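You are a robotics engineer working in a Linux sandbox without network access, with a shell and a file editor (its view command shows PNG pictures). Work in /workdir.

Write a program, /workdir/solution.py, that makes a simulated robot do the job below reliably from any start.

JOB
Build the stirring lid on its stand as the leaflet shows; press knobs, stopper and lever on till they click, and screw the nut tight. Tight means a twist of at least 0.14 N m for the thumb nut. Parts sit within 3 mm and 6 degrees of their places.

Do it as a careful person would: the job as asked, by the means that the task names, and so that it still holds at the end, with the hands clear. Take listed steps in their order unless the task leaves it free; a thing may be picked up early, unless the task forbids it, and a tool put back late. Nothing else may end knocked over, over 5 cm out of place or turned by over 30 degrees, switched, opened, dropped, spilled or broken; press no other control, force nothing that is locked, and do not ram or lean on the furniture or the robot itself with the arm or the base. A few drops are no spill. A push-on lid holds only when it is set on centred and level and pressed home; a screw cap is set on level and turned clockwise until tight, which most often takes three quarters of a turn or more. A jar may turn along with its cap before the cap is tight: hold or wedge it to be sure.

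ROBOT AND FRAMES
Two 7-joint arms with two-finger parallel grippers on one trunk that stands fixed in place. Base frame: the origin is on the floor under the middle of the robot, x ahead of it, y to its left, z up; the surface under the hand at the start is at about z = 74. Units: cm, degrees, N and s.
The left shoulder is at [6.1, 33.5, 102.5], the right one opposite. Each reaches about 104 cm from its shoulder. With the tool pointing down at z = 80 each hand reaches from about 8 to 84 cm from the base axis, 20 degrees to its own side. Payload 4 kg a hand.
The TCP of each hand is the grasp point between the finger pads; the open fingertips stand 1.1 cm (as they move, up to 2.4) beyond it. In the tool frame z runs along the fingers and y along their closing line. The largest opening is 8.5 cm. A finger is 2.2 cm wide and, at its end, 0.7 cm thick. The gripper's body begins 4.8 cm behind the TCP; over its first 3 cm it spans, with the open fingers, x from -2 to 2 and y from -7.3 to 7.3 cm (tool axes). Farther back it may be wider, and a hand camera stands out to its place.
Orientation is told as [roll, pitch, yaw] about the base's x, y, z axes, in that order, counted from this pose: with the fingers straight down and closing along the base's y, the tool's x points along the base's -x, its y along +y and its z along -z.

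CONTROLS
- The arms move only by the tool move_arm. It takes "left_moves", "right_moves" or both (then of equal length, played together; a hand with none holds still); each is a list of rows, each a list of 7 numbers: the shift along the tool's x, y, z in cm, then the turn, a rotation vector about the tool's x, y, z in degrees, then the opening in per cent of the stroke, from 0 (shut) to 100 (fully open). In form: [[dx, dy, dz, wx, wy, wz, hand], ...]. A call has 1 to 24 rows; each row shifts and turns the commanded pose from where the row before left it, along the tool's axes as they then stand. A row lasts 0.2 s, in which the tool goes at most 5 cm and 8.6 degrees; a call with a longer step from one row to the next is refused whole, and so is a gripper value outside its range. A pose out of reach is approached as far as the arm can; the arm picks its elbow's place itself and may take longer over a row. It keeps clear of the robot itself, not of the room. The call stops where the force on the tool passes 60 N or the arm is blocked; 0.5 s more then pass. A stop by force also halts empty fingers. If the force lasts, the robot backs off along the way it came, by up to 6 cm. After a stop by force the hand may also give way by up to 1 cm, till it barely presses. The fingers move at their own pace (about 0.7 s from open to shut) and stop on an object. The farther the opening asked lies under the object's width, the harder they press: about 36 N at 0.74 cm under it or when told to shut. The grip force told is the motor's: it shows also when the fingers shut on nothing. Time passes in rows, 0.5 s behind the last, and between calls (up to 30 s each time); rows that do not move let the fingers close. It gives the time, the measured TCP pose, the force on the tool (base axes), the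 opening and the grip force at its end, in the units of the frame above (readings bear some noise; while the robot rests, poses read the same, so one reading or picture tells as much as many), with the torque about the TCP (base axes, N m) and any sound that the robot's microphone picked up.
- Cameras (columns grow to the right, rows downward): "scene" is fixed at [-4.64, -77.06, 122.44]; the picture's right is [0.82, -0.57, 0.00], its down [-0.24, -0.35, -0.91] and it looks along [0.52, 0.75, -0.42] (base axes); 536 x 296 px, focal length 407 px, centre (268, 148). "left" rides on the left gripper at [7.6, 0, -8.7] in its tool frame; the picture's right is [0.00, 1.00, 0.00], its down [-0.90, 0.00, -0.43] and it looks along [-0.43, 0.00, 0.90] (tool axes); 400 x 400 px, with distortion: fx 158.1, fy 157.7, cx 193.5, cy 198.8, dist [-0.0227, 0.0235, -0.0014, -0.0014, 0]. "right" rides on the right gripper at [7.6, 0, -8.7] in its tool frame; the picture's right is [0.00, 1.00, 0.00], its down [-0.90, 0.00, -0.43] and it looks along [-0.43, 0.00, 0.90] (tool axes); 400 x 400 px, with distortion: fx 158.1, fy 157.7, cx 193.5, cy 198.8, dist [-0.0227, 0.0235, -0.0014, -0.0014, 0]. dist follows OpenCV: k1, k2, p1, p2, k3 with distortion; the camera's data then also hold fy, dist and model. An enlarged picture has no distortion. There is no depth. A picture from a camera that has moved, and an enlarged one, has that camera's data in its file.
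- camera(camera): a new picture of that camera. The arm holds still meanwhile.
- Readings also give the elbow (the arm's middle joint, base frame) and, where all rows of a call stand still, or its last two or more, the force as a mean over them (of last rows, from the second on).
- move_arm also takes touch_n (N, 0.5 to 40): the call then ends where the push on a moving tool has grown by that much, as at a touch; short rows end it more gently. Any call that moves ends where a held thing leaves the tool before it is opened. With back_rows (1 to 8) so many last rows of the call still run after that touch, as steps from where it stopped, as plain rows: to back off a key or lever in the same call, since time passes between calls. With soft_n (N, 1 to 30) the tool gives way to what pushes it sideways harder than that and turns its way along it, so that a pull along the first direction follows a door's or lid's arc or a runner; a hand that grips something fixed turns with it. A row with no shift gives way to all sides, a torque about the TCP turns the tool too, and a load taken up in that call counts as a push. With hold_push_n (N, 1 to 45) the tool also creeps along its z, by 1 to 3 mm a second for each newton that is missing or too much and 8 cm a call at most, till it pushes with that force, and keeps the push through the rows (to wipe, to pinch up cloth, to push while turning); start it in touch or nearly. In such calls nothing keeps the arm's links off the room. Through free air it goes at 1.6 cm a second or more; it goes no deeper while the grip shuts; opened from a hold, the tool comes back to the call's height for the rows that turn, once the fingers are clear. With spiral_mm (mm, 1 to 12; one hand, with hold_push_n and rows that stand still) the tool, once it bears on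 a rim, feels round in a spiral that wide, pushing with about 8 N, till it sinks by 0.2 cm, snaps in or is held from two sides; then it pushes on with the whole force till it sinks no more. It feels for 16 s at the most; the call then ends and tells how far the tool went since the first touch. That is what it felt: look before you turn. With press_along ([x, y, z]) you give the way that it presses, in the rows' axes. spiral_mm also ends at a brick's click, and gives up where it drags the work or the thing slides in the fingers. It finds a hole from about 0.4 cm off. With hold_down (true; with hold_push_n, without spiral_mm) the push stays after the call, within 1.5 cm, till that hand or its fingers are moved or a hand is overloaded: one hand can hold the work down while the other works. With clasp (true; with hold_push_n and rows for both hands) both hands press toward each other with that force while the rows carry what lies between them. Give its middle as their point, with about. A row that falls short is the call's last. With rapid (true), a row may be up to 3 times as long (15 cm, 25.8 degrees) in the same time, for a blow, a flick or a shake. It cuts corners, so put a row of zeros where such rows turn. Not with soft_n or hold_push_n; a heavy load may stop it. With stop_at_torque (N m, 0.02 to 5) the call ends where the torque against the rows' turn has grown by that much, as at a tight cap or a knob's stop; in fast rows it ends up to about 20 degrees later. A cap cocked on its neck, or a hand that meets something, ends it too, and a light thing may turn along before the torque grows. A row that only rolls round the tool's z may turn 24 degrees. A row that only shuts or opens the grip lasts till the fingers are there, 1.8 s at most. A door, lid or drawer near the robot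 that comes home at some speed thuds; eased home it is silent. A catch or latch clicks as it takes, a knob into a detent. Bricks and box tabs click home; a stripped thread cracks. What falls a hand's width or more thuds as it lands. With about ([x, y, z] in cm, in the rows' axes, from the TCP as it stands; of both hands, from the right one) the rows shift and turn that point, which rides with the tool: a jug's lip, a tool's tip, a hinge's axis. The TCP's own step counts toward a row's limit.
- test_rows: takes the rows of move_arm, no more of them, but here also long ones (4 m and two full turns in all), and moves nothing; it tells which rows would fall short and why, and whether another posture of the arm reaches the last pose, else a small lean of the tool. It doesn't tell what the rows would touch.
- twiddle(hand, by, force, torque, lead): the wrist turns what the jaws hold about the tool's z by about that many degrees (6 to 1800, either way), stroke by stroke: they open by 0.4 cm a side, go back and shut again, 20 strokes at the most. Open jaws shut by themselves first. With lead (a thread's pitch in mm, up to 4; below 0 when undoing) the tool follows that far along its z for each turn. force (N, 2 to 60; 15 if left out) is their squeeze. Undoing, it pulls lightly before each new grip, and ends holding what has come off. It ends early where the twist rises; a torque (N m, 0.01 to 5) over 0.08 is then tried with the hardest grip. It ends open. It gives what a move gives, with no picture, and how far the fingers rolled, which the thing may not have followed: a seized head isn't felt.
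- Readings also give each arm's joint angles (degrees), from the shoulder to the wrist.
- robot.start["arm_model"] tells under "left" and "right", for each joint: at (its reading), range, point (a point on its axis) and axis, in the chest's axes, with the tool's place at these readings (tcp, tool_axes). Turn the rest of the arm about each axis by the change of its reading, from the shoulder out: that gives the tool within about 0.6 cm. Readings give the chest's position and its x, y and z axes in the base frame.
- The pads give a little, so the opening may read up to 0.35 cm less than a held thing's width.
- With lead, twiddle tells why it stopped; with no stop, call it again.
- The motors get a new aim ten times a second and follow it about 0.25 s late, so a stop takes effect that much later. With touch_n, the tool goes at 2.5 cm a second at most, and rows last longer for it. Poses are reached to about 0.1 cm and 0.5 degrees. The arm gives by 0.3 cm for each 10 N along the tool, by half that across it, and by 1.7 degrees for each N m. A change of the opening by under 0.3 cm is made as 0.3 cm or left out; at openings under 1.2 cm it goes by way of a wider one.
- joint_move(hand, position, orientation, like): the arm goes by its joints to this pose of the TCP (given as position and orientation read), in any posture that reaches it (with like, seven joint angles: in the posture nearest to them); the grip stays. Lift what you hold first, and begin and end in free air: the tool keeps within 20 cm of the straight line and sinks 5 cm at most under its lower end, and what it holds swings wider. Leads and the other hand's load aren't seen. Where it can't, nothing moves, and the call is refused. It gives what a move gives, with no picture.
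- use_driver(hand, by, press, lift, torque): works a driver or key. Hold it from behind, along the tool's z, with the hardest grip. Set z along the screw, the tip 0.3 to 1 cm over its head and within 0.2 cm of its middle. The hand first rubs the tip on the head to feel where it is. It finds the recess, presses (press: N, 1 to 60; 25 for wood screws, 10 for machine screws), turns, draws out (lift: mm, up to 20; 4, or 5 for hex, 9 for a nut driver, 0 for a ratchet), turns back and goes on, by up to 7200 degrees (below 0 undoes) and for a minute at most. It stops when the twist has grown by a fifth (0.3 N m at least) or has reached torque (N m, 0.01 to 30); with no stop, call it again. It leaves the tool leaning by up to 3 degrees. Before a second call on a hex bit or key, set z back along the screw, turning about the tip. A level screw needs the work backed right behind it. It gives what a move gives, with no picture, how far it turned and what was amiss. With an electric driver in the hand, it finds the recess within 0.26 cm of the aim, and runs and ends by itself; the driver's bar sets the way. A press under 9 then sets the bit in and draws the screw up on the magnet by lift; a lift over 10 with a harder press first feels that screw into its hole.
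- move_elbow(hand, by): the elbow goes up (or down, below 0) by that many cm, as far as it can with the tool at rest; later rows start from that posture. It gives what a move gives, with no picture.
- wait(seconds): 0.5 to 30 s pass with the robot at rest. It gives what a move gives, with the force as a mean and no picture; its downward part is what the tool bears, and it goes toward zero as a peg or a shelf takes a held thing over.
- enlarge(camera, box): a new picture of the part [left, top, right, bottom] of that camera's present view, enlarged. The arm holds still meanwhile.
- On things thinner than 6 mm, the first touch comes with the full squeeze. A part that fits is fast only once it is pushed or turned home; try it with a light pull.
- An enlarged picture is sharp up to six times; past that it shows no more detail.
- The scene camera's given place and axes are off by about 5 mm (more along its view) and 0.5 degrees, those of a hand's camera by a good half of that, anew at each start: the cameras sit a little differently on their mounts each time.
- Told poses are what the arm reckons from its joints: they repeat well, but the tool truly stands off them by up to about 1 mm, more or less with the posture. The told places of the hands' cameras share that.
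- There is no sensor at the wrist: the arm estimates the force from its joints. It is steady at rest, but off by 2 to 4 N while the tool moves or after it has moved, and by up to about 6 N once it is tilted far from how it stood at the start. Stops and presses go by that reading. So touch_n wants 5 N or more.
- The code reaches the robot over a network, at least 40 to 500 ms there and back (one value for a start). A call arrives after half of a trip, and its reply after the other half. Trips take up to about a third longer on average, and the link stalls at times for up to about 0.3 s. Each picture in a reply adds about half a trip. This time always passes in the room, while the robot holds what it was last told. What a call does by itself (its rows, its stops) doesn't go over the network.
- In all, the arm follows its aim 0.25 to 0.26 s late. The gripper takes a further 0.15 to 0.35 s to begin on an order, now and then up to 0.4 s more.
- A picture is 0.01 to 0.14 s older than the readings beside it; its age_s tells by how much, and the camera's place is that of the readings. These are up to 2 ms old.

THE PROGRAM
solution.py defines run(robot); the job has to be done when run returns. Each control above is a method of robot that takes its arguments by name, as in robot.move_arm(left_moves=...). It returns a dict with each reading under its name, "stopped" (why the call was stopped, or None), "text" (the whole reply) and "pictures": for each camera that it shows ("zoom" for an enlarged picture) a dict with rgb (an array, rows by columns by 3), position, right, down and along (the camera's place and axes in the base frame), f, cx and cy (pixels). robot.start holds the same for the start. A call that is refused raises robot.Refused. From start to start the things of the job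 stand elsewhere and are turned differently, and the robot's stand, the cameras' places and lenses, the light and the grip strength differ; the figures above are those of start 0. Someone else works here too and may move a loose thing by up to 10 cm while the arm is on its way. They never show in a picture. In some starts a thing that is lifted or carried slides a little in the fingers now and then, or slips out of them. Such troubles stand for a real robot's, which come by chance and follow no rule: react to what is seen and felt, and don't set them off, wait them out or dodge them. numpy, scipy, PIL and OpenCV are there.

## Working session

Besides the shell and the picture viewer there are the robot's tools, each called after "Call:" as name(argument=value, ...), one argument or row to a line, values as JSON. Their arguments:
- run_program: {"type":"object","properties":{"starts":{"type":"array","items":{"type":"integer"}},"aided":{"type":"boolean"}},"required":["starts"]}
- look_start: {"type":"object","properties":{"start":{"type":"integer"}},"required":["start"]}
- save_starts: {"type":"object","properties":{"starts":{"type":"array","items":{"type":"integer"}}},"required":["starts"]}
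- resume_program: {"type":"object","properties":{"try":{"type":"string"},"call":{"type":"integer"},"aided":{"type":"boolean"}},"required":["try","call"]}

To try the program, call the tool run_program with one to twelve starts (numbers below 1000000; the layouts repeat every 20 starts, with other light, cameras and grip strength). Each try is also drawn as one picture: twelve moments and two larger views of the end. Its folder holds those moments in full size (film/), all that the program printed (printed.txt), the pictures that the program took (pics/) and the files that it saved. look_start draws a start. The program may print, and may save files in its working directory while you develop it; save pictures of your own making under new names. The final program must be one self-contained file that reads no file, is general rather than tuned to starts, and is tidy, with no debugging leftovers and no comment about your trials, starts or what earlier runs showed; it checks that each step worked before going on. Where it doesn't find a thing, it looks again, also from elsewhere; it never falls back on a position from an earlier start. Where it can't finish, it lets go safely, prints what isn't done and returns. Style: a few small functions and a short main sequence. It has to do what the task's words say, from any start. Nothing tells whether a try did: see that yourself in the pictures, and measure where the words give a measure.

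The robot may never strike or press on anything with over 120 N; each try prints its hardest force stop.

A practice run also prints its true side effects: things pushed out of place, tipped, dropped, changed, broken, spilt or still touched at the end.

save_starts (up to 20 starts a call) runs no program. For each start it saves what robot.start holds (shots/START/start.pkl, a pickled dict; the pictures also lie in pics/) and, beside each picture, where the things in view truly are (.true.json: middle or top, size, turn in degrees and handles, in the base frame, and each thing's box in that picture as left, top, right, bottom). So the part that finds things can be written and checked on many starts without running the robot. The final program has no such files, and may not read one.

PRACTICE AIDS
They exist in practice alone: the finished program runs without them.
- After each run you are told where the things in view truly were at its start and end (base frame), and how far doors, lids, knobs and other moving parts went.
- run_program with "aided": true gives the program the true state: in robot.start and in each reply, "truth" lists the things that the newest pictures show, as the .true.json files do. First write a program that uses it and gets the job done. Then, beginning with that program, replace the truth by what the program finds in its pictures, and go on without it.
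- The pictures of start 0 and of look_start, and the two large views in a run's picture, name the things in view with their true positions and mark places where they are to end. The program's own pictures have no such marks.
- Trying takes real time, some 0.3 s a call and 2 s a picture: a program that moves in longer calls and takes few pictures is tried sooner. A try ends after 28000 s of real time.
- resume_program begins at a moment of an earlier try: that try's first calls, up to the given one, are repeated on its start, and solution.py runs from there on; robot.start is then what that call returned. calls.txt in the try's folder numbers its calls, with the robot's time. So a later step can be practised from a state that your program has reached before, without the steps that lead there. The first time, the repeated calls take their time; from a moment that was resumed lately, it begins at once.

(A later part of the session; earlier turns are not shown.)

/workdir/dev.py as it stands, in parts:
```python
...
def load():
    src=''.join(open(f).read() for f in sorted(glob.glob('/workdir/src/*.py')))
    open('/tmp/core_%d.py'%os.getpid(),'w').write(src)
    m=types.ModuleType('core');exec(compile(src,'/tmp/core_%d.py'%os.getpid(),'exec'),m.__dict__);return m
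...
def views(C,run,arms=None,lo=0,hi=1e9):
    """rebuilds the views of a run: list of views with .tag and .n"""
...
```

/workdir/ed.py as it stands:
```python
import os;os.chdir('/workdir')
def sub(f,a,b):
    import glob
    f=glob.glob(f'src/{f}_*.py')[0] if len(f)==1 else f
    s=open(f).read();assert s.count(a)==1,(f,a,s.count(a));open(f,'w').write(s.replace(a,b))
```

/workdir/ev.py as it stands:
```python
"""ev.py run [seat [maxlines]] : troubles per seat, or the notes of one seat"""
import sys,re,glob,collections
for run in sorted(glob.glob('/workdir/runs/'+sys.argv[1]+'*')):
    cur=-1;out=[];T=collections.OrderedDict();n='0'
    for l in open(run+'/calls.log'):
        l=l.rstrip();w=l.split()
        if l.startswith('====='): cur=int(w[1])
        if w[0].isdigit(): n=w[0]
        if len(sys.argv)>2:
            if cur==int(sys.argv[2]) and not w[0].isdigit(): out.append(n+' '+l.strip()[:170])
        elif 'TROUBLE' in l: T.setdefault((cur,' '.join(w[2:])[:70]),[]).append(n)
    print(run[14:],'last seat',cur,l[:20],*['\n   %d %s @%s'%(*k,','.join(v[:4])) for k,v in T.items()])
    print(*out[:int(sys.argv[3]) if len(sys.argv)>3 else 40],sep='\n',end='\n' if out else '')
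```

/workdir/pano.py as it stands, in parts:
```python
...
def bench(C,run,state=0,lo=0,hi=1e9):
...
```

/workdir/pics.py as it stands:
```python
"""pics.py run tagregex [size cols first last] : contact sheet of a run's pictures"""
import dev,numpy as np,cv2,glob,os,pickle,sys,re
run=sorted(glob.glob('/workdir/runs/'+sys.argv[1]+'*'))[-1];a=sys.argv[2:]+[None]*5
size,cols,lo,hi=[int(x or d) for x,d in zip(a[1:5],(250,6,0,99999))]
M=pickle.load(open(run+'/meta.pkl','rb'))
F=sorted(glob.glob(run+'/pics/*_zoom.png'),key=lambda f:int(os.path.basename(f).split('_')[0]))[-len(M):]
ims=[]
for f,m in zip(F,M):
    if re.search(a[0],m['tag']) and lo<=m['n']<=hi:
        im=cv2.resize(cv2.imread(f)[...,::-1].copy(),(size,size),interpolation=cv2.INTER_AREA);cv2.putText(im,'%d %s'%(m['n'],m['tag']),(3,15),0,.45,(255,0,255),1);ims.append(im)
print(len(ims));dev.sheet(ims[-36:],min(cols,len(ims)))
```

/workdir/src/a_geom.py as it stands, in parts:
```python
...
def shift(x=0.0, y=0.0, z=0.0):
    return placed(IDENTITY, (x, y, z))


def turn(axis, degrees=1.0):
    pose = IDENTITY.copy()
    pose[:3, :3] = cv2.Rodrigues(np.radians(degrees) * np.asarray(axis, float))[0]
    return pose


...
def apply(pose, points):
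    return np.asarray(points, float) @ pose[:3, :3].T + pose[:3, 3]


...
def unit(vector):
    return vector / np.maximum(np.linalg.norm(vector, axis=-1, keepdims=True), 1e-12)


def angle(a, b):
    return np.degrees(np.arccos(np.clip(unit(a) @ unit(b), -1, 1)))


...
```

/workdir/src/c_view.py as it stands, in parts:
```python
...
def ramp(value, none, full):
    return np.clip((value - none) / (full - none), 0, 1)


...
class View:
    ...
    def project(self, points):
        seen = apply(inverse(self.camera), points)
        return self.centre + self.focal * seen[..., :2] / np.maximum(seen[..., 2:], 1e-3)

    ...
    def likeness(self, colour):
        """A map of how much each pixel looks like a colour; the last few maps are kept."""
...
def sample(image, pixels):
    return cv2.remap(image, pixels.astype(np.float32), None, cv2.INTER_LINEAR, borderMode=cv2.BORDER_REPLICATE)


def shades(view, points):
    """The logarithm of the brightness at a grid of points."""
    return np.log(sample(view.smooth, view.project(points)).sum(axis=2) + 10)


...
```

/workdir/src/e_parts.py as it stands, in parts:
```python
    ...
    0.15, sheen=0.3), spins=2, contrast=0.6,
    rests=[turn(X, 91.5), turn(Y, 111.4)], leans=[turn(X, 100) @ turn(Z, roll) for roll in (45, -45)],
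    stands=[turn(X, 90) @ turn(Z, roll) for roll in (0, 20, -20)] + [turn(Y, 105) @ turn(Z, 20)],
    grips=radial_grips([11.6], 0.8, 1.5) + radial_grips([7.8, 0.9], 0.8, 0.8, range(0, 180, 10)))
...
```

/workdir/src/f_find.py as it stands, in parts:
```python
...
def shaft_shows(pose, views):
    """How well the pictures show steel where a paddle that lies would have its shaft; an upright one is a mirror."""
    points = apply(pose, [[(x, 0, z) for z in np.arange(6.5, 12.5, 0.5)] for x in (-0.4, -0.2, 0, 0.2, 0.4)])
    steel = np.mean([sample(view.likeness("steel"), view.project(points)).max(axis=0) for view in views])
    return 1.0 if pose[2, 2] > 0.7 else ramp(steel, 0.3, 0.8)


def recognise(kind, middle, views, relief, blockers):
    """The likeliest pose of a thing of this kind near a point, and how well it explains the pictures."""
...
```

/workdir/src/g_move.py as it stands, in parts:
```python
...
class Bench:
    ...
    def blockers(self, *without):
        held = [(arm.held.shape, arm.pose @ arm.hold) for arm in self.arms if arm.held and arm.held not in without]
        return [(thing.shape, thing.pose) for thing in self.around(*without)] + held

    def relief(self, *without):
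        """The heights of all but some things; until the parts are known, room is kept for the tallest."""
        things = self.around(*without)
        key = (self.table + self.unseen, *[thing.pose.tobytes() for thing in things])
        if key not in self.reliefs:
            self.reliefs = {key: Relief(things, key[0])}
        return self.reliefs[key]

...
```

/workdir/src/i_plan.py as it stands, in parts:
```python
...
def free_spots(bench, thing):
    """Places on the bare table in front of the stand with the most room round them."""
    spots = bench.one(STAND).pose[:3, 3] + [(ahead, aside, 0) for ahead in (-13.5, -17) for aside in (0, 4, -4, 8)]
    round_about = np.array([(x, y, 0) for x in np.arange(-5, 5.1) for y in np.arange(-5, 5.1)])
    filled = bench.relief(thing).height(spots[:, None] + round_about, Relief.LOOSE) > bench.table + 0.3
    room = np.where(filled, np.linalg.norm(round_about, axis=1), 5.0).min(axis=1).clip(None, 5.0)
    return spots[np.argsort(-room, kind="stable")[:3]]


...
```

```bash
cd /workdir && python ev.py 040 0 62
```

```text
040_start33 last seat 0 cpu 1044
89 ===== 0 paddle
97 recognise paddle 0.76 [56.14 35.59 77.98] t111.4 y-97.8 ERR [ 0.04 -0.01 -0.02] true t111 y82
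97 plan_move l 4.6 w0.8 pick(1.7 tilt 11 yaw -95 o2.0) place(1.6 tilt 10 yaw -18 o2.0) end tilt 105
102 refit paddle 0.38 [56.18 35.58 77.98] t111.4 y81.4 moved [ 0.03 -0.01  0.  ] ERR [ 0.08 -0.02 -0.02] true t111 y82
104 lower 0.10
107 seen_in_hand paddle [56.25 35.6  81.5 ] t111.4 y81.5 moved [0. 0. 0.] ERR [ 0.05 -0.    0.  ] true t111 y80
112 seen_in_hand paddle [39.04 14.24 80.35] t123.6 y139.6 moved [-0.35  0.18  0.58] ERR [-0.36  0.14  0.55] true t105 y110
113 SLIDE paddle tool [ 0.05  0.05 -0.09] world [0.   0.08 0.08] tilt -16 true t89 y69 w0.77
114 SLIDE paddle tool [ 0.14  0.03 -0.32] world [0.01 0.11 0.33] tilt 7 true t95 y77 w0.77
114 lower -0.06
123 recognise paddle 0.58 [39.52 13.57 75.29] t88.0 y-104.1 ERR [ 0.02 -0.13  0.39] true t94 y76
123 plan_move r 6.0 w0.8 pick(1.5 tilt 43 yaw -16 o2.0) place(3.3 tilt 45 yaw -170 o2.0) end tilt 0
132 refit paddle 0.51 [39.53 13.56 75.29] t88.0 y-104.5 moved [ 0.   -0.01 -0.  ] ERR [ 0.03 -0.14  0.39] true t94 y76
134 lower -0.14
137 seen_in_hand paddle [39.52 13.47 78.85] t95.2 y-104.7 moved [ 0.03 -0.03  0.14] ERR [ 0.02 -0.03  0.55] true t94 y76
138 SLIDE paddle tool [-0.05  0.03 -0.02] world [0.03 0.02 0.05] tilt -7 true t94 y76 w0.79
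142 fit stand 0.46 [52.89 12.72 78.41] t0.0 y-89.9 moved [-0.01  0.02 -0.  ]
143 seen_in_hand paddle [52.94 13.88 86.19] t3.3 y93.5 moved [-0.01 -0.05  0.04] ERR [-0.56 -0.12 -0.01] true t1 y-96
144 SLIDE paddle tool [ 0.07 -0.   -0.03] world [0.01 0.   0.08] tilt 5 true t4 y-99 w0.79
145 fit stand 0.48 [52.89 12.71 78.41] t0.0 y-90.1 moved [ 0.   -0.02  0.  ]
146 seen_in_hand paddle [52.87 13.97 84.19] t0.5 y89.8 moved [0. 0. 0.] ERR [-0.53 -0.03 -0.11] true t4 y-99
148 lower 1.08
150 lower 0.86
152 fit stand 0.50 [52.92 12.73 78.41] t0.0 y-90.1 moved [0.03 0.02 0.  ]
153 seen_in_hand paddle [52.73 14.07 85.11] t0.0 y90.1 moved [0. 0. 0.] ERR [-0.47 -0.03 -0.29] true t1 y-97
155 fit stand 0.47 [52.91 12.72 78.41] t0.0 y-90.0 moved [-0.01 -0.01  0.  ]
156 seen_in_hand paddle [53.07 14.02 84.28] t0.0 y90.1 moved [0. 0. 0.] ERR [-0.43 -0.08 -0.22] true t1 y-97
158 SLIDE paddle tool [ 0.08 -0.06 -0.2 ] world [-0.12  0.06  0.18] tilt -3 true t1 y-97 w0.79
158 lower 0.74
160 lower 0.67
162 fit stand 0.48 [52.89 12.73 78.41] t0.0 y-90.0 moved [-0.01  0.01 -0.  ]
163 seen_in_hand paddle [52.99 13.92 85.08] t0.2 y89.6 moved [0. 0. 0.] ERR [-0.41 -0.08 -0.42] true t1 y-97
165 fit stand 0.49 [52.92 12.71 78.41] t0.0 y-90.0 moved [ 0.03 -0.02 -0.  ]
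166 seen_in_hand paddle [52.86 13.95 84.01] t0.3 y90.2 moved [0. 0. 0.] ERR [-0.44 -0.05 -0.49] true t2 y-97
168 lower -0.08
169 lower 0.48
171 fit stand 0.49 [52.89 12.73 78.41] t0.0 y-90.0 moved [-0.03  0.01  0.  ]
172 seen_in_hand paddle [52.9  13.96 85.17] t0.6 y89.6 moved [0. 0. 0.] ERR [-0.4  -0.04 -0.43] true t3 y-97
174 fit stand 0.48 [52.92 12.71 78.41] t0.0 y-89.9 moved [ 0.03 -0.01 -0.  ]
175 SLIDE paddle tool [ 0.1   0.02 -0.18] world [-0.09 -0.02  0.18] tilt 3 true t4 y-97 w0.79
175 seen_in_hand paddle [52.88 13.93 84.22] t0.2 y90.1 moved [0. 0. 0.] ERR [-0.32 -0.07 -0.48] true t4 y-97
177 lower -0.01
178 lower 0.52
179 TROUBLE insert the paddle does not go down on its seat
182 lower -0.08
220 recognise paddle 0.11 [68.22 36.9  77.11] t75.7 y167.3 ERR [22.82 15.4   2.51] true t92 y-55
220 recognise paddle 0.11 [49.51  8.58 75.32] t83.0 y-179.8 ERR [  4.11 -12.92   0.72] true t92 y-55
220 recognise paddle 0.65 [45.3  21.47 74.95] t85.1 y125.0 ERR [-0.1  -0.03  0.35] true t92 y-55
230 recognise paddle 0.54 [45.39 21.46 74.45] t95.2 y124.7 ERR [-0.01 -0.04 -0.15] true t92 y-55
230 plan_move r 5.2 w0.8 pick(1.4 tilt 10 yaw 34 o2.0) place(0.1 tilt 0 yaw 30 o2.0) end tilt 90
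237 refit paddle 0.55 [45.37 21.46 74.45] t95.2 y-54.8 moved [-0.02 -0.01  0.  ] ERR [-0.03 -0.04 -0.15] true t92 y-55
239 lower -0.06
242 seen_in_hand paddle [45.29 21.46 78.03] t95.3 y-54.6 moved [0. 0. 0.] ERR [-0.01 -0.04 -0.07] true t92 y-55
245 seen_in_hand paddle [39.38 13.92 77.61] t89.7 y-60.3 moved [0. 0. 0.] ERR [ 0.08  0.02 -0.19] true t87 y-60
247 lower 0.29
261 recognise paddle 0.51 [39.6  13.82 74.58] t91.1 y119.7 ERR [-0.    0.02 -0.02] true t92 y-60
261 plan_move r 3.7 w0.8 pick(1.9 tilt 7 yaw -150 o1.4) place(0.1 tilt 0 yaw 15 o2.0) end tilt 90
269 refit paddle 0.60 [39.59 13.8  74.58] t91.1 y119.5 moved [-0.01 -0.02  0.  ] ERR [-0.01  0.   -0.02] true t92 y-60
271 lower 0.06
274 seen_in_hand paddle [39.59 13.78 78.06] t91.0 y119.2 moved [0. 0. 0.] ERR [-0.01 -0.02 -0.04] true t91 y-61
278 seen_in_hand paddle [39.45 13.92 77.54] t89.9 y-74.9 moved [0. 0. 0.] ERR [0.05 0.02 0.04] true t90 y105
280 SLIDE paddle tool [-0.03  0.07  0.03] world [ 0.01  0.07 -0.03] tilt 4 true t94 y105 w0.79
```

```bash
cd /workdir && python ev.py 040 0 200 | sed -n '63,100p' | cut -c1-150; python pics.py 040 'check_hold|examine' 320 4 116 176; cat bhold.py
```

```text
280 SLIDE paddle tool [-0.03  0.07  0.03] world [ 0.01  0.07 -0.03] tilt 4 true t94 y105 w0.79
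280 lower 0.48
294 recognise paddle 0.59 [39.32 13.88 74.81] t87.5 y-74.2 ERR [ 0.02 -0.02  0.21] true t92 y106
294 plan_move r 6.3 w0.8 pick(2.0 tilt 43 yaw 11 o2.0) place(3.1 tilt 45 yaw -180 o2.0) end tilt 0
303 refit paddle 0.55 [39.29 13.89 74.81] t87.5 y-74.3 moved [-0.02  0.01 -0.  ] ERR [-0.01 -0.01  0.21] true t92 y106
305 lower 0.02
308 seen_in_hand paddle [39.23 13.96 78.26] t87.2 y-74.3 moved [0. 0. 0.] ERR [-0.07 -0.04  0.16] true t91 y106
309 SLIDE paddle tool [ 0.2  -0.07  0.17] world [-0.02 -0.05 -0.26] tilt -2 true t89 y106 w0.77
313 fit stand 0.57 [52.9  12.72 78.41] t0.0 y-90.0 moved [-0.02  0.01 -0.  ]
314 seen_in_hand paddle [53.29 13.93 86.15] t4.2 y89.3 moved [ 0.34 -0.06  0.02] ERR [-0.21 -0.07  0.15] true t1 y-90
316 fit stand 0.58 [52.89 12.7  78.41] t0.0 y-90.1 moved [-0.01 -0.01 -0.  ]
317 seen_in_hand paddle [52.92 14.04 84.25] t0.3 y89.8 moved [0. 0. 0.] ERR [-0.18 -0.16  0.05] true t5 y-89
319 SLIDE paddle tool [0.03 0.06 0.04] world [ 0.05 -0.06 -0.01] tilt 4 true t6 y-89 w0.77
319 lower 1.17
320 TROUBLE insert the paddle slipped in the fingers
332 fit paddle 0.13 [52.75 14.14 81.45] t2.4 y-85.5 moved [-0.14  0.2  -0.26] ERR [-4.45  0.14 -0.45] true t47 y-92
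367 recognise paddle 0.00 [48.57 33.45 75.79] t91.5 y67.6 ERR [-8.63 19.45 -6.11] true t47 y-92
367 recognise paddle 0.07 [54.67  8.27 77.43] t91.5 y-159.5 ERR [-2.53 -5.73 -4.47] true t47 y-92
367 recognise paddle 0.03 [63.98  9.56 82.64] t82.9 y118.0 ERR [ 6.78 -4.44  0.74] true t47 y-92
367 recognise paddle 0.27 [42.16 36.92 75.79] t91.5 y-21.1 ERR [-15.04  22.92  -6.11] true t47 y-92
367 recognise paddle 0.04 [71.55 75.37 75.72] t75.4 y82.0 ERR [14.35 61.37 -6.18] true t47 y-92
367 recognise paddle 0.03 [63.16  0.7  85.02] t81.2 y0.9 ERR [  5.96 -13.3    3.12] true t47 y-92
367 recognise paddle 0.16 [57.7  12.98 80.47] t89.8 y88.6 ERR [ 0.5  -1.02 -1.43] true t47 y-92
367 recognise paddle 0.17 [37.32 35.85 76.19] t110.2 y-157.0 ERR [-19.88  21.85  -5.71] true t47 y-92
375 recognise paddle 0.05 [57.66 14.72 81.97] t98.0 y92.4 ERR [0.46 0.72 0.07] true t47 y-92
389 recognise paddle 0.08 [58.69 16.21 82.68] t91.5 y94.3 ERR [1.49 2.21 0.78] true t47 y-92
409 recognise paddle 0.10 [42.76 32.09 79.81] t64.1 y3.5 ERR [-14.44  18.09  -2.09] true t47 y-92
409 recognise paddle -0.00 [35.6  -9.88 72.25] t86.8 y52.0 ERR [-21.6  -23.88  -9.65] true t47 y-92
409 recognise paddle 0.04 [56.36 11.21 89.4 ] t84.7 y105.8 ERR [-0.84 -2.79  7.5 ] true t47 y-92
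409 recognise paddle -0.00 [38.1  -5.35 73.92] t91.5 y75.6 ERR [-19.1  -19.35  -7.98] true t47 y-92
409 recognise paddle 0.21 [66.22 24.42 74.35] t65.4 y-115.6 ERR [ 9.02 10.42 -7.55] true t47 y-92
409 recognise paddle 0.03 [43.21 33.88 80.68] t90.0 y-5.8 ERR [-13.99  19.88  -1.22] true t47 y-92
409 recognise paddle 0.03 [45.59 34.9  77.14] t111.4 y175.5 ERR [-11.61  20.9   -4.76] true t47 y-92
409 recognise paddle 0.08 [ 50.33 -16.57  84.93] t89.9 y90.1 ERR [ -6.87 -30.57   3.03] true t47 y-92
409 recognise paddle 0.10 [42.76 32.09 79.81] t64.1 y3.5 ERR [-14.44  18.09  -2.09] true t47 y-92
409 recognise paddle 0.09 [44.06 32.58 82.52] t94.7 y-3.9 ERR [-13.14  18.58   0.62] true t47 y-92
409 recognise paddle 0.06 [68.46 32.79 82.66] t88.8 y85.5 ERR [11.26 18.79  0.76] true t47 y-92
409 recognise paddle -0.00 [ 46.21 -12.33  84.45] t91.5 y-147.0 ERR [-10.99 -26.33   2.55] true t47 y-92
12
"""replays seen_in_hand on recorded pictures"""
import dev,pano,numpy as np,cv2,glob,sys,pickle,collections,multiprocessing as mp
cv2.setNumThreads(1);C=dev.load();K=dev.kinds(C)
def one(run):
    b,V=pano.bench(C,run,0);V={v.n:v for v in V};out=[];seen=collections.Counter();last=None
    for f in pickle.load(open('runs/'+run+'/fits.pkl','rb')):
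        if f['reach']!=.1 or not f['truth'] or 'check_hold' not in f['stack']: continue
        seen[f['name']]+=1
        if seen[f['name']]>(24 if f['name'] in('knob','lid') else 6): continue
        k=K[f['name']];v=V[f['views'][0]];m0=C.apply(f['pose'],k.shape.middle);t=min(f['truth'],key=lambda t:np.linalg.norm(t['centre']-m0))
        if np.linalg.norm(t['centre']-m0)>2: continue
        p=C.seen_in_hand(k,f['pose'],v)
        err=lambda p:(np.linalg.norm((C.apply(p,k.shape.middle)-t['centre'])[:2]),0 if k.round else abs(C.wrapped(C.heading(p[:3,0])-t['yaw'],180)))
        out.append((k.name,run[9:]+':%d'%v.n,*err(f['pose']),*err(p),np.linalg.norm(C.difference(p,f['pose'])[3:])))
    return out
if __name__=='__main__':
    with mp.Pool(2) as p: R=sum(p.map(one,sorted(r[5:-9] for r in glob.glob('runs/'+sys.argv[1]+'*/fits.pkl'))),[])
    for n in sorted({r[0] for r in R}):
        a=np.array([r[2:] for r in R if r[0]==n]);print(n.ljust(13),len(a),'before %.2f/%.2f y%.1f after %.2f/%.2f y%.1f'%(a[:,0].mean(),a[:,0].max(),a[:,1].max(),a[:,2].mean(),a[:,2].max(),a[:,3].max()),
          *['| %s %.2f>%.2f y%.0f>%.0f r%.0f'%(r[1],r[2],r[4],r[3],r[5],r[6]) for r in R if r[0]==n and (r[6]>1.5 or r[4]>.28)][:7])
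```

View /workdir/v/a.png

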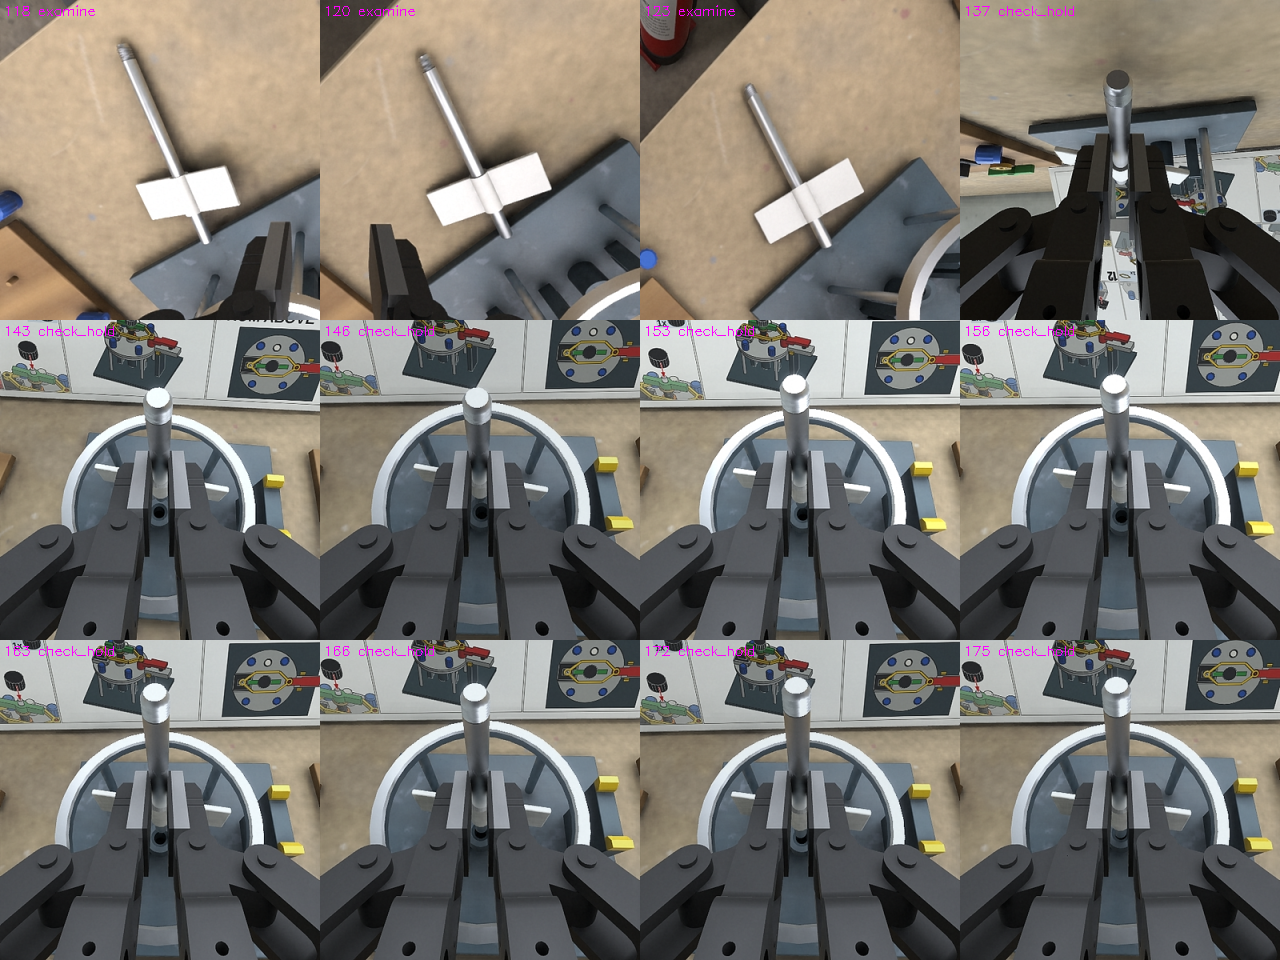

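```bash
cd /workdir && cat > t18.py <<'E'
import dev,pano,numpy as np,re,glob
C=dev.load();np.set_printoptions(precision=2,suppress=True,linewidth=200)
for run in('029_start21','029_start28','029_start30','029_start5','040_start33'):
    L=[l.split() for l in open(f'runs/{run}/calls.log')];groups=[];cur=[]
    for w in L:
        if w[0].isdigit() and w[1:3]==['examine','enlarge']: cur.append(int(w[0]))
        if w[0]=='recognise' and cur: groups.append(cur);cur=[]
    for g in groups[:9]:
        b,V=pano.bench(C,run,0,0,95);_,V=pano.bench(C,run,0,0,95) if 0 else (0,None)
        V,arms=dev.views(C,'runs/'+run,None,g[0],g[-1])
        for a in b.arms: vars(arms[a.side]).update(mount=a.mount,skew=a.skew,balance=a.balance)
        V=[v for v in V if v.n in g];T=[t for t in V[-1].truth if t['name']=='stirring paddle']
        if not T or not 80<T[0]['tilt']<115: continue
        t=b.one(C.PADDLE);out=[];s0,f0=C.seated,C.fit
        def seated(*a):
            C.fit=f0;r=s0(*a);C.fit=fit;out.append(('S',r));return r
        def fit(*a,**k):
            r=f0(*a,**k);out.append(('F',r));return r
        C.seated,C.fit=seated,fit
        pose,share=C.recognise(C.PADDLE,np.array(T[0]['centre'])+[.2,-.2,0],V,b.relief(t),b.blockers(t));C.seated,C.fit=s0,f0
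        d=lambda p:'t%.0f e%.2f'%(C.angle(p[:3,2],C.Z),np.linalg.norm(C.apply(p,t.shape.middle)-T[0]['centre']))
        best=lambda k:max([(r[1]*C.shaft_shows(r[0],V),d(r[0])) for n,r in out if n==k] or [(0,'')])
        print(run,g[0],'true t%d'%T[0]['tilt'],'->',d(pose),'%.2f'%share,'| S %.2f %s'%best('S'),'| F %.2f %s'%best('F'),flush=True)
E
timeout 570 python t18.py
```

```text
029_start21 148 true t92 -> t91 e0.07 0.61 | S 0.46 t91 e0.09 | F 0.73 t91 e0.07
029_start21 190 true t92 -> t95 e6.04 0.57 | S 0.43 t91 e5.92 | F 0.69 t95 e6.04
029_start21 232 true t92 -> t91 e0.07 0.58 | S 0.45 t91 e0.08 | F 0.70 t91 e0.07
029_start21 274 true t92 -> t94 e6.03 0.55 | S 0.43 t91 e5.91 | F 0.67 t94 e6.03
029_start21 316 true t92 -> t91 e0.06 0.61 | S 0.44 t91 e0.08 | F 0.73 t91 e0.06
029_start21 358 true t92 -> t94 e6.03 0.55 | S 0.42 t91 e5.90 | F 0.67 t94 e6.03
029_start21 400 true t92 -> t91 e0.05 0.58 | S 0.45 t91 e0.08 | F 0.70 t91 e0.05
029_start21 431 true t92 -> t91 e0.07 0.58 | S 0.51 t92 e0.36 | F 0.70 t91 e0.07
029_start30 148 true t92 -> t92 e0.20 0.57 | S 0.47 t92 e0.17 | F 0.69 t92 e0.20
029_start30 171 true t92 -> t86 e0.21 0.56 | S 0.45 t92 e0.08 | F 0.68 t86 e0.21
029_start30 237 true t92 -> t85 e0.20 0.54 | S 0.47 t91 e0.08 | F 0.66 t85 e0.20
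029_start30 298 true t92 -> t86 e0.07 0.54 | S 0.49 t91 e0.09 | F 0.66 t86 e0.07
029_start30 367 true t92 -> t86 e0.13 0.62 | S 0.56 t91 e0.07 | F 0.74 t86 e0.13
029_start30 429 true t92 -> t86 e0.15 0.59 | S 0.46 t91 e0.11 | F 0.71 t86 e0.15
029_start30 491 true t92 -> t85 e0.14 0.57 | S 0.48 t92 e0.04 | F 0.69 t85 e0.14
040_start33 93 true t111 -> t111 e0.05 0.76 | S 0.76 t111 e0.05 | F 0.76 t111 e0.04
040_start33 118 true t94 -> t88 e0.36 0.57 | S 0.25 t91 e0.43 | F 0.69 t88 e0.36
040_start33 224 true t92 -> t95 e0.15 0.54 | S 0.38 t91 e0.15 | F 0.66 t95 e0.15
040_start33 255 true t92 -> t91 e0.03 0.51 | S 0.41 t92 e0.11 | F 0.63 t91 e0.03
040_start33 288 true t92 -> t87 e0.21 0.59 | S 0.48 t92 e0.08 | F 0.71 t87 e0.21
```

```bash
cd /workdir && python - <<'E'
from ed import sub
sub('e','''    rests=[turn(X, 91.5), turn(Y, 111.4)], leans=[turn(X, 100) @ turn(Z, roll) for roll in (45, -45)],
''','''    rests=[turn(X, 91.5) @ turn(Z, roll) for roll in (7, -7)] + [turn(Y, 111.4)],
    leans=[turn(X, 100) @ turn(Z, roll) for roll in (45, -45)],
''')
sub('i','''    spots = bench.one(STAND).pose[:3, 3] + [(ahead, aside, 0) for ahead in (-13.5, -17) for aside in (0, 4, -4, 8)]
''','''    nearest = min(-13.5, -8.0 - thing.shape.radius)
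    spots = bench.one(STAND).pose[:3, 3] + [(ahead, aside, 0) for ahead in (nearest, -17) for aside in (0, 4, -4, 8)]
''')
E
timeout 570 python t18.py
```

```text
029_start21 148 true t92 -> t92 e0.07 0.64 | S 0.64 t92 e0.07 | F 0.73 t91 e0.07
029_start21 190 true t92 -> t92 e6.02 0.61 | S 0.61 t92 e6.02 | F 0.69 t95 e6.04
029_start21 232 true t92 -> t91 e0.08 0.64 | S 0.64 t91 e0.08 | F 0.70 t91 e0.07
029_start21 274 true t92 -> t92 e6.01 0.60 | S 0.60 t92 e6.01 | F 0.66 t94 e6.03
029_start21 316 true t92 -> t92 e6.01 0.68 | S 0.68 t92 e6.01 | F 0.73 t91 e0.06
029_start21 358 true t92 -> t92 e0.06 0.57 | S 0.57 t92 e0.06 | F 0.67 t94 e6.03
029_start21 400 true t92 -> t92 e6.01 0.68 | S 0.68 t92 e6.01 | F 0.71 t91 e0.05
029_start21 431 true t92 -> t91 e0.14 0.67 | S 0.67 t91 e0.14 | F 0.71 t91 e0.07
029_start30 148 true t92 -> t92 e0.17 0.67 | S 0.67 t92 e0.17 | F 0.69 t92 e0.20
029_start30 171 true t92 -> t92 e5.85 0.60 | S 0.60 t92 e5.85 | F 0.69 t86 e0.19
029_start30 237 true t92 -> t91 e0.01 0.57 | S 0.57 t91 e0.01 | F 0.68 t91 e0.16
029_start30 298 true t92 -> t91 e0.08 0.58 | S 0.58 t91 e0.08 | F 0.69 t87 e0.06
029_start30 367 true t92 -> t86 e0.13 0.62 | S 0.61 t91 e0.07 | F 0.74 t86 e0.13
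029_start30 429 true t92 -> t86 e0.14 0.59 | S 0.54 t91 e0.05 | F 0.71 t86 e0.14
029_start30 491 true t92 -> t91 e0.03 0.59 | S 0.59 t91 e0.03 | F 0.69 t85 e0.13
040_start33 93 true t111 -> t111 e0.05 0.76 | S 0.76 t111 e0.05 | F 0.76 t111 e0.04
040_start33 118 true t94 -> t88 e0.42 0.58 | S 0.41 t91 e0.22 | F 0.70 t88 e0.42
040_start33 224 true t92 -> t92 e0.09 0.63 | S 0.63 t92 e0.09 | F 0.64 t92 e0.06
040_start33 255 true t92 -> t91 e0.08 0.65 | S 0.65 t91 e0.08 | F 0.63 t91 e0.03
040_start33 288 true t92 -> t91 e0.07 0.68 | S 0.68 t91 e0.07 | F 0.72 t87 e0.21
```

```bash
cd /workdir && python - <<'E'
from ed import sub
sub('f','''    """How well the pictures show steel where a paddle that lies would have its shaft; an upright one is a mirror."""
    points = apply(pose, [[(x, 0, z) for z in np.arange(6.5, 12.5, 0.5)] for x in (-0.4, -0.2, 0, 0.2, 0.4)])
    steel = np.mean([sample(view.likeness("steel"), view.project(points)).max(axis=0) for view in views])
    return 1.0 if pose[2, 2] > 0.7 else ramp(steel, 0.3, 0.8)
''','''    """How well the pictures show a streak where a paddle that lies would have its shaft; an upright one is a mirror."""
    along, across = apply(pose, np.outer(np.arange(7.5, 12.5, 0.25), Z)), unit(np.cross(pose[:3, 2], Z))
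    points = along + np.arange(-0.7, 0.71, 0.1)[:, None, None] * across
    streak = np.mean([np.ptp(np.median(shades(view, points), axis=1)) for view in views])
    return 1.0 if pose[2, 2] > 0.7 else ramp(streak, 0.15, 0.5)
''')
s=open('t18.py').read()
s=s.replace("flush=True)","'streaks',*['%.2f'%streak(p,V) for p in(pose,pose@C.shift(z=7.55)@C.turn(C.Y,180))],flush=True)").replace("for run in(","""def streak(pose,views):
    along,across=C.apply(pose,np.outer(np.arange(7.5,12.5,.25),C.Z)),C.unit(np.cross(pose[:3,2],C.Z));points=along+np.arange(-.7,.71,.1)[:,None,None]*across
    return np.mean([np.ptp(np.median(C.shades(v,points),axis=1)) for v in views])
for run in(""")
open('t18.py','w').write(s)
E
timeout 570 python t18.py
```

```text
029_start21 148 true t92 -> t92 e0.07 0.64 | S 0.64 t92 e0.07 | F 0.73 t91 e0.07 streaks 1.21 0.14
029_start21 190 true t92 -> t92 e6.02 0.60 | S 0.60 t92 e6.02 | F 0.69 t95 e6.04 streaks 0.50 1.24
029_start21 232 true t92 -> t91 e0.08 0.64 | S 0.64 t91 e0.08 | F 0.70 t91 e0.07 streaks 1.20 0.14
029_start21 274 true t92 -> t92 e6.01 0.60 | S 0.60 t92 e6.01 | F 0.66 t94 e6.03 streaks 0.52 1.20
029_start21 316 true t92 -> t91 e0.06 0.67 | S 0.67 t91 e0.06 | F 0.73 t91 e0.06 streaks 1.21 0.13
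029_start21 358 true t92 -> t92 e0.06 0.57 | S 0.57 t92 e0.06 | F 0.67 t94 e6.03 streaks 1.24 0.52
029_start21 400 true t92 -> t91 e0.06 0.64 | S 0.64 t91 e0.06 | F 0.71 t91 e0.05 streaks 1.21 0.14
029_start21 431 true t92 -> t91 e0.14 0.67 | S 0.67 t91 e0.14 | F 0.71 t91 e0.07 streaks 1.13 0.04
029_start30 148 true t92 -> t92 e0.17 0.67 | S 0.67 t92 e0.17 | F 0.69 t92 e0.20 streaks 1.49 0.06
029_start30 171 true t92 -> t91 e0.08 0.60 | S 0.60 t91 e0.08 | F 0.69 t86 e0.19 streaks 1.01 0.09
029_start30 237 true t92 -> t91 e0.01 0.57 | S 0.57 t91 e0.01 | F 0.68 t91 e0.16 streaks 1.09 0.14
029_start30 298 true t92 -> t91 e0.08 0.58 | S 0.58 t91 e0.08 | F 0.69 t87 e0.06 streaks 1.11 0.17
029_start30 367 true t92 -> t86 e0.13 0.62 | S 0.61 t91 e0.07 | F 0.74 t86 e0.13 streaks 0.77 0.18
029_start30 429 true t92 -> t86 e0.14 0.59 | S 0.54 t91 e0.05 | F 0.71 t86 e0.14 streaks 0.81 0.25
029_start30 491 true t92 -> t91 e0.03 0.59 | S 0.59 t91 e0.03 | F 0.69 t85 e0.13 streaks 1.08 0.17
040_start33 93 true t111 -> t111 e0.05 0.76 | S 0.76 t111 e0.05 | F 0.76 t111 e0.04 streaks 0.84 0.38
040_start33 118 true t94 -> t88 e0.42 0.58 | S 0.41 t91 e0.22 | F 0.70 t88 e0.42 streaks 0.72 0.12
040_start33 224 true t92 -> t92 e0.09 0.63 | S 0.63 t92 e0.09 | F 0.64 t92 e0.06 streaks 1.56 0.02
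040_start33 255 true t92 -> t91 e0.08 0.65 | S 0.65 t91 e0.08 | F 0.63 t91 e0.03 streaks 1.49 0.01
040_start33 288 true t92 -> t91 e0.07 0.68 | S 0.68 t91 e0.07 | F 0.72 t87 e0.21 streaks 1.33 0.10
```

```bash
cd /workdir; ls; wc -l src/*.py; grep -n "shaft_shows" -A32 src/f_find.py | head -90
```

```text
__pycache__
bak
bhold.py
boards.pkl
bsurvey.py
cal.py
cfg.py
col.py
col2.py
collect.py
collect2.py
conf.py
dev.py
dev_run.py
e1.py
ed.py
ev.py
hole.py
hole2.py
hole3.py
lib0.py
lidm.py
meas.py
mkpanos.py
mounts.pkl
near.py
pan
pano.py
pics
pics.py
probe.py
runs
shots
show.py
solution.py
src
start0
stats.py
stitch.py
stub.py
t1.py
t10.py
t11.py
t12.py
t13.py
t14.py
t15.py
t16.py
t17.py
t18.py
t2.py
t3.py
t4.py
t5.py
t6.py
t7.py
t8.py
t9.py
tex.py
tpark.py
tplan.py
truths.py
v
wrist.py
  104 src/a_geom.py
  130 src/b_shape.py
  237 src/c_view.py
  189 src/d_arm.py
  204 src/e_parts.py
  110 src/f_find.py
  164 src/g_move.py
  246 src/h_survey.py
  167 src/i_plan.py
  361 src/j_work.py
 1912 total
78:def shaft_shows(pose, views):
79-    """How well the pictures show a streak where a paddle that lies would have its shaft; an upright one is a mirror."""
80-    along, across = apply(pose, np.outer(np.arange(7.5, 12.5, 0.25), Z)), unit(np.cross(pose[:3, 2], Z))
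81-    points = along + np.arange(-0.7, 0.71, 0.1)[:, None, None] * across
82-    streak = np.mean([np.ptp(np.median(shades(view, points), axis=1)) for view in views])
83-    return 1.0 if pose[2, 2] > 0.7 else ramp(streak, 0.15, 0.5)
84-
85-
86-def recognise(kind, middle, views, relief, blockers):
87-    """The likeliest pose of a thing of this kind near a point, and how well it explains the pictures."""
88-    ranked = [match(kind.shape, attitudes(kind, tilt), middle, views,
89-                    slack=max(1.5, 2.5 * np.linalg.norm(tilt[:2, :3] @ kind.shape.patch)))
90-              for tilt in kind.rests + kind.leans]
91-    best = max(ranks[0][0] for ranks in ranked)
92-    if best < 0.3 * kind.contrast:
93-        return ranked[0][0][1], 0.0
94-    tried = []
95-    for number, ranks in enumerate(ranked):
96-        for score, pose in distinct(ranks, 1 if kind.round else 4):
97-            if score < 0.85 * best:
98-                continue
99-            if number < len(kind.rests):
100-                tried.append(seated(kind, pose, views, relief, blockers))
101-            pose, share = fit(kind.shape, pose, views, blockers=blockers)
102-            tried.append((pose, share - 0.12))
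103-    if kind is PADDLE:
104-        ends_swapped = max(tried, key=lambda pair: pair[1])[0] @ shift(z=7.55) @ turn(Y, 180)
105-        pose, share = fit(kind.shape, ends_swapped, views, blockers=blockers)
106:        tried = [(pose, share * shaft_shows(pose, views)) for pose, share in [*tried, (pose, share - 0.12)]]
107-    pose, share = max(tried, key=lambda pair: pair[1])
108-    if kind in (STOPPER, LONG_SPRING):
109-        share *= ramp(stripes(views, apply(pose, kind.shape.middle)), 0.18 if kind is STOPPER else 0.05, 0.11)
110-    return pose, share * ramp(best / kind.contrast, 0.2, 0.6)
```

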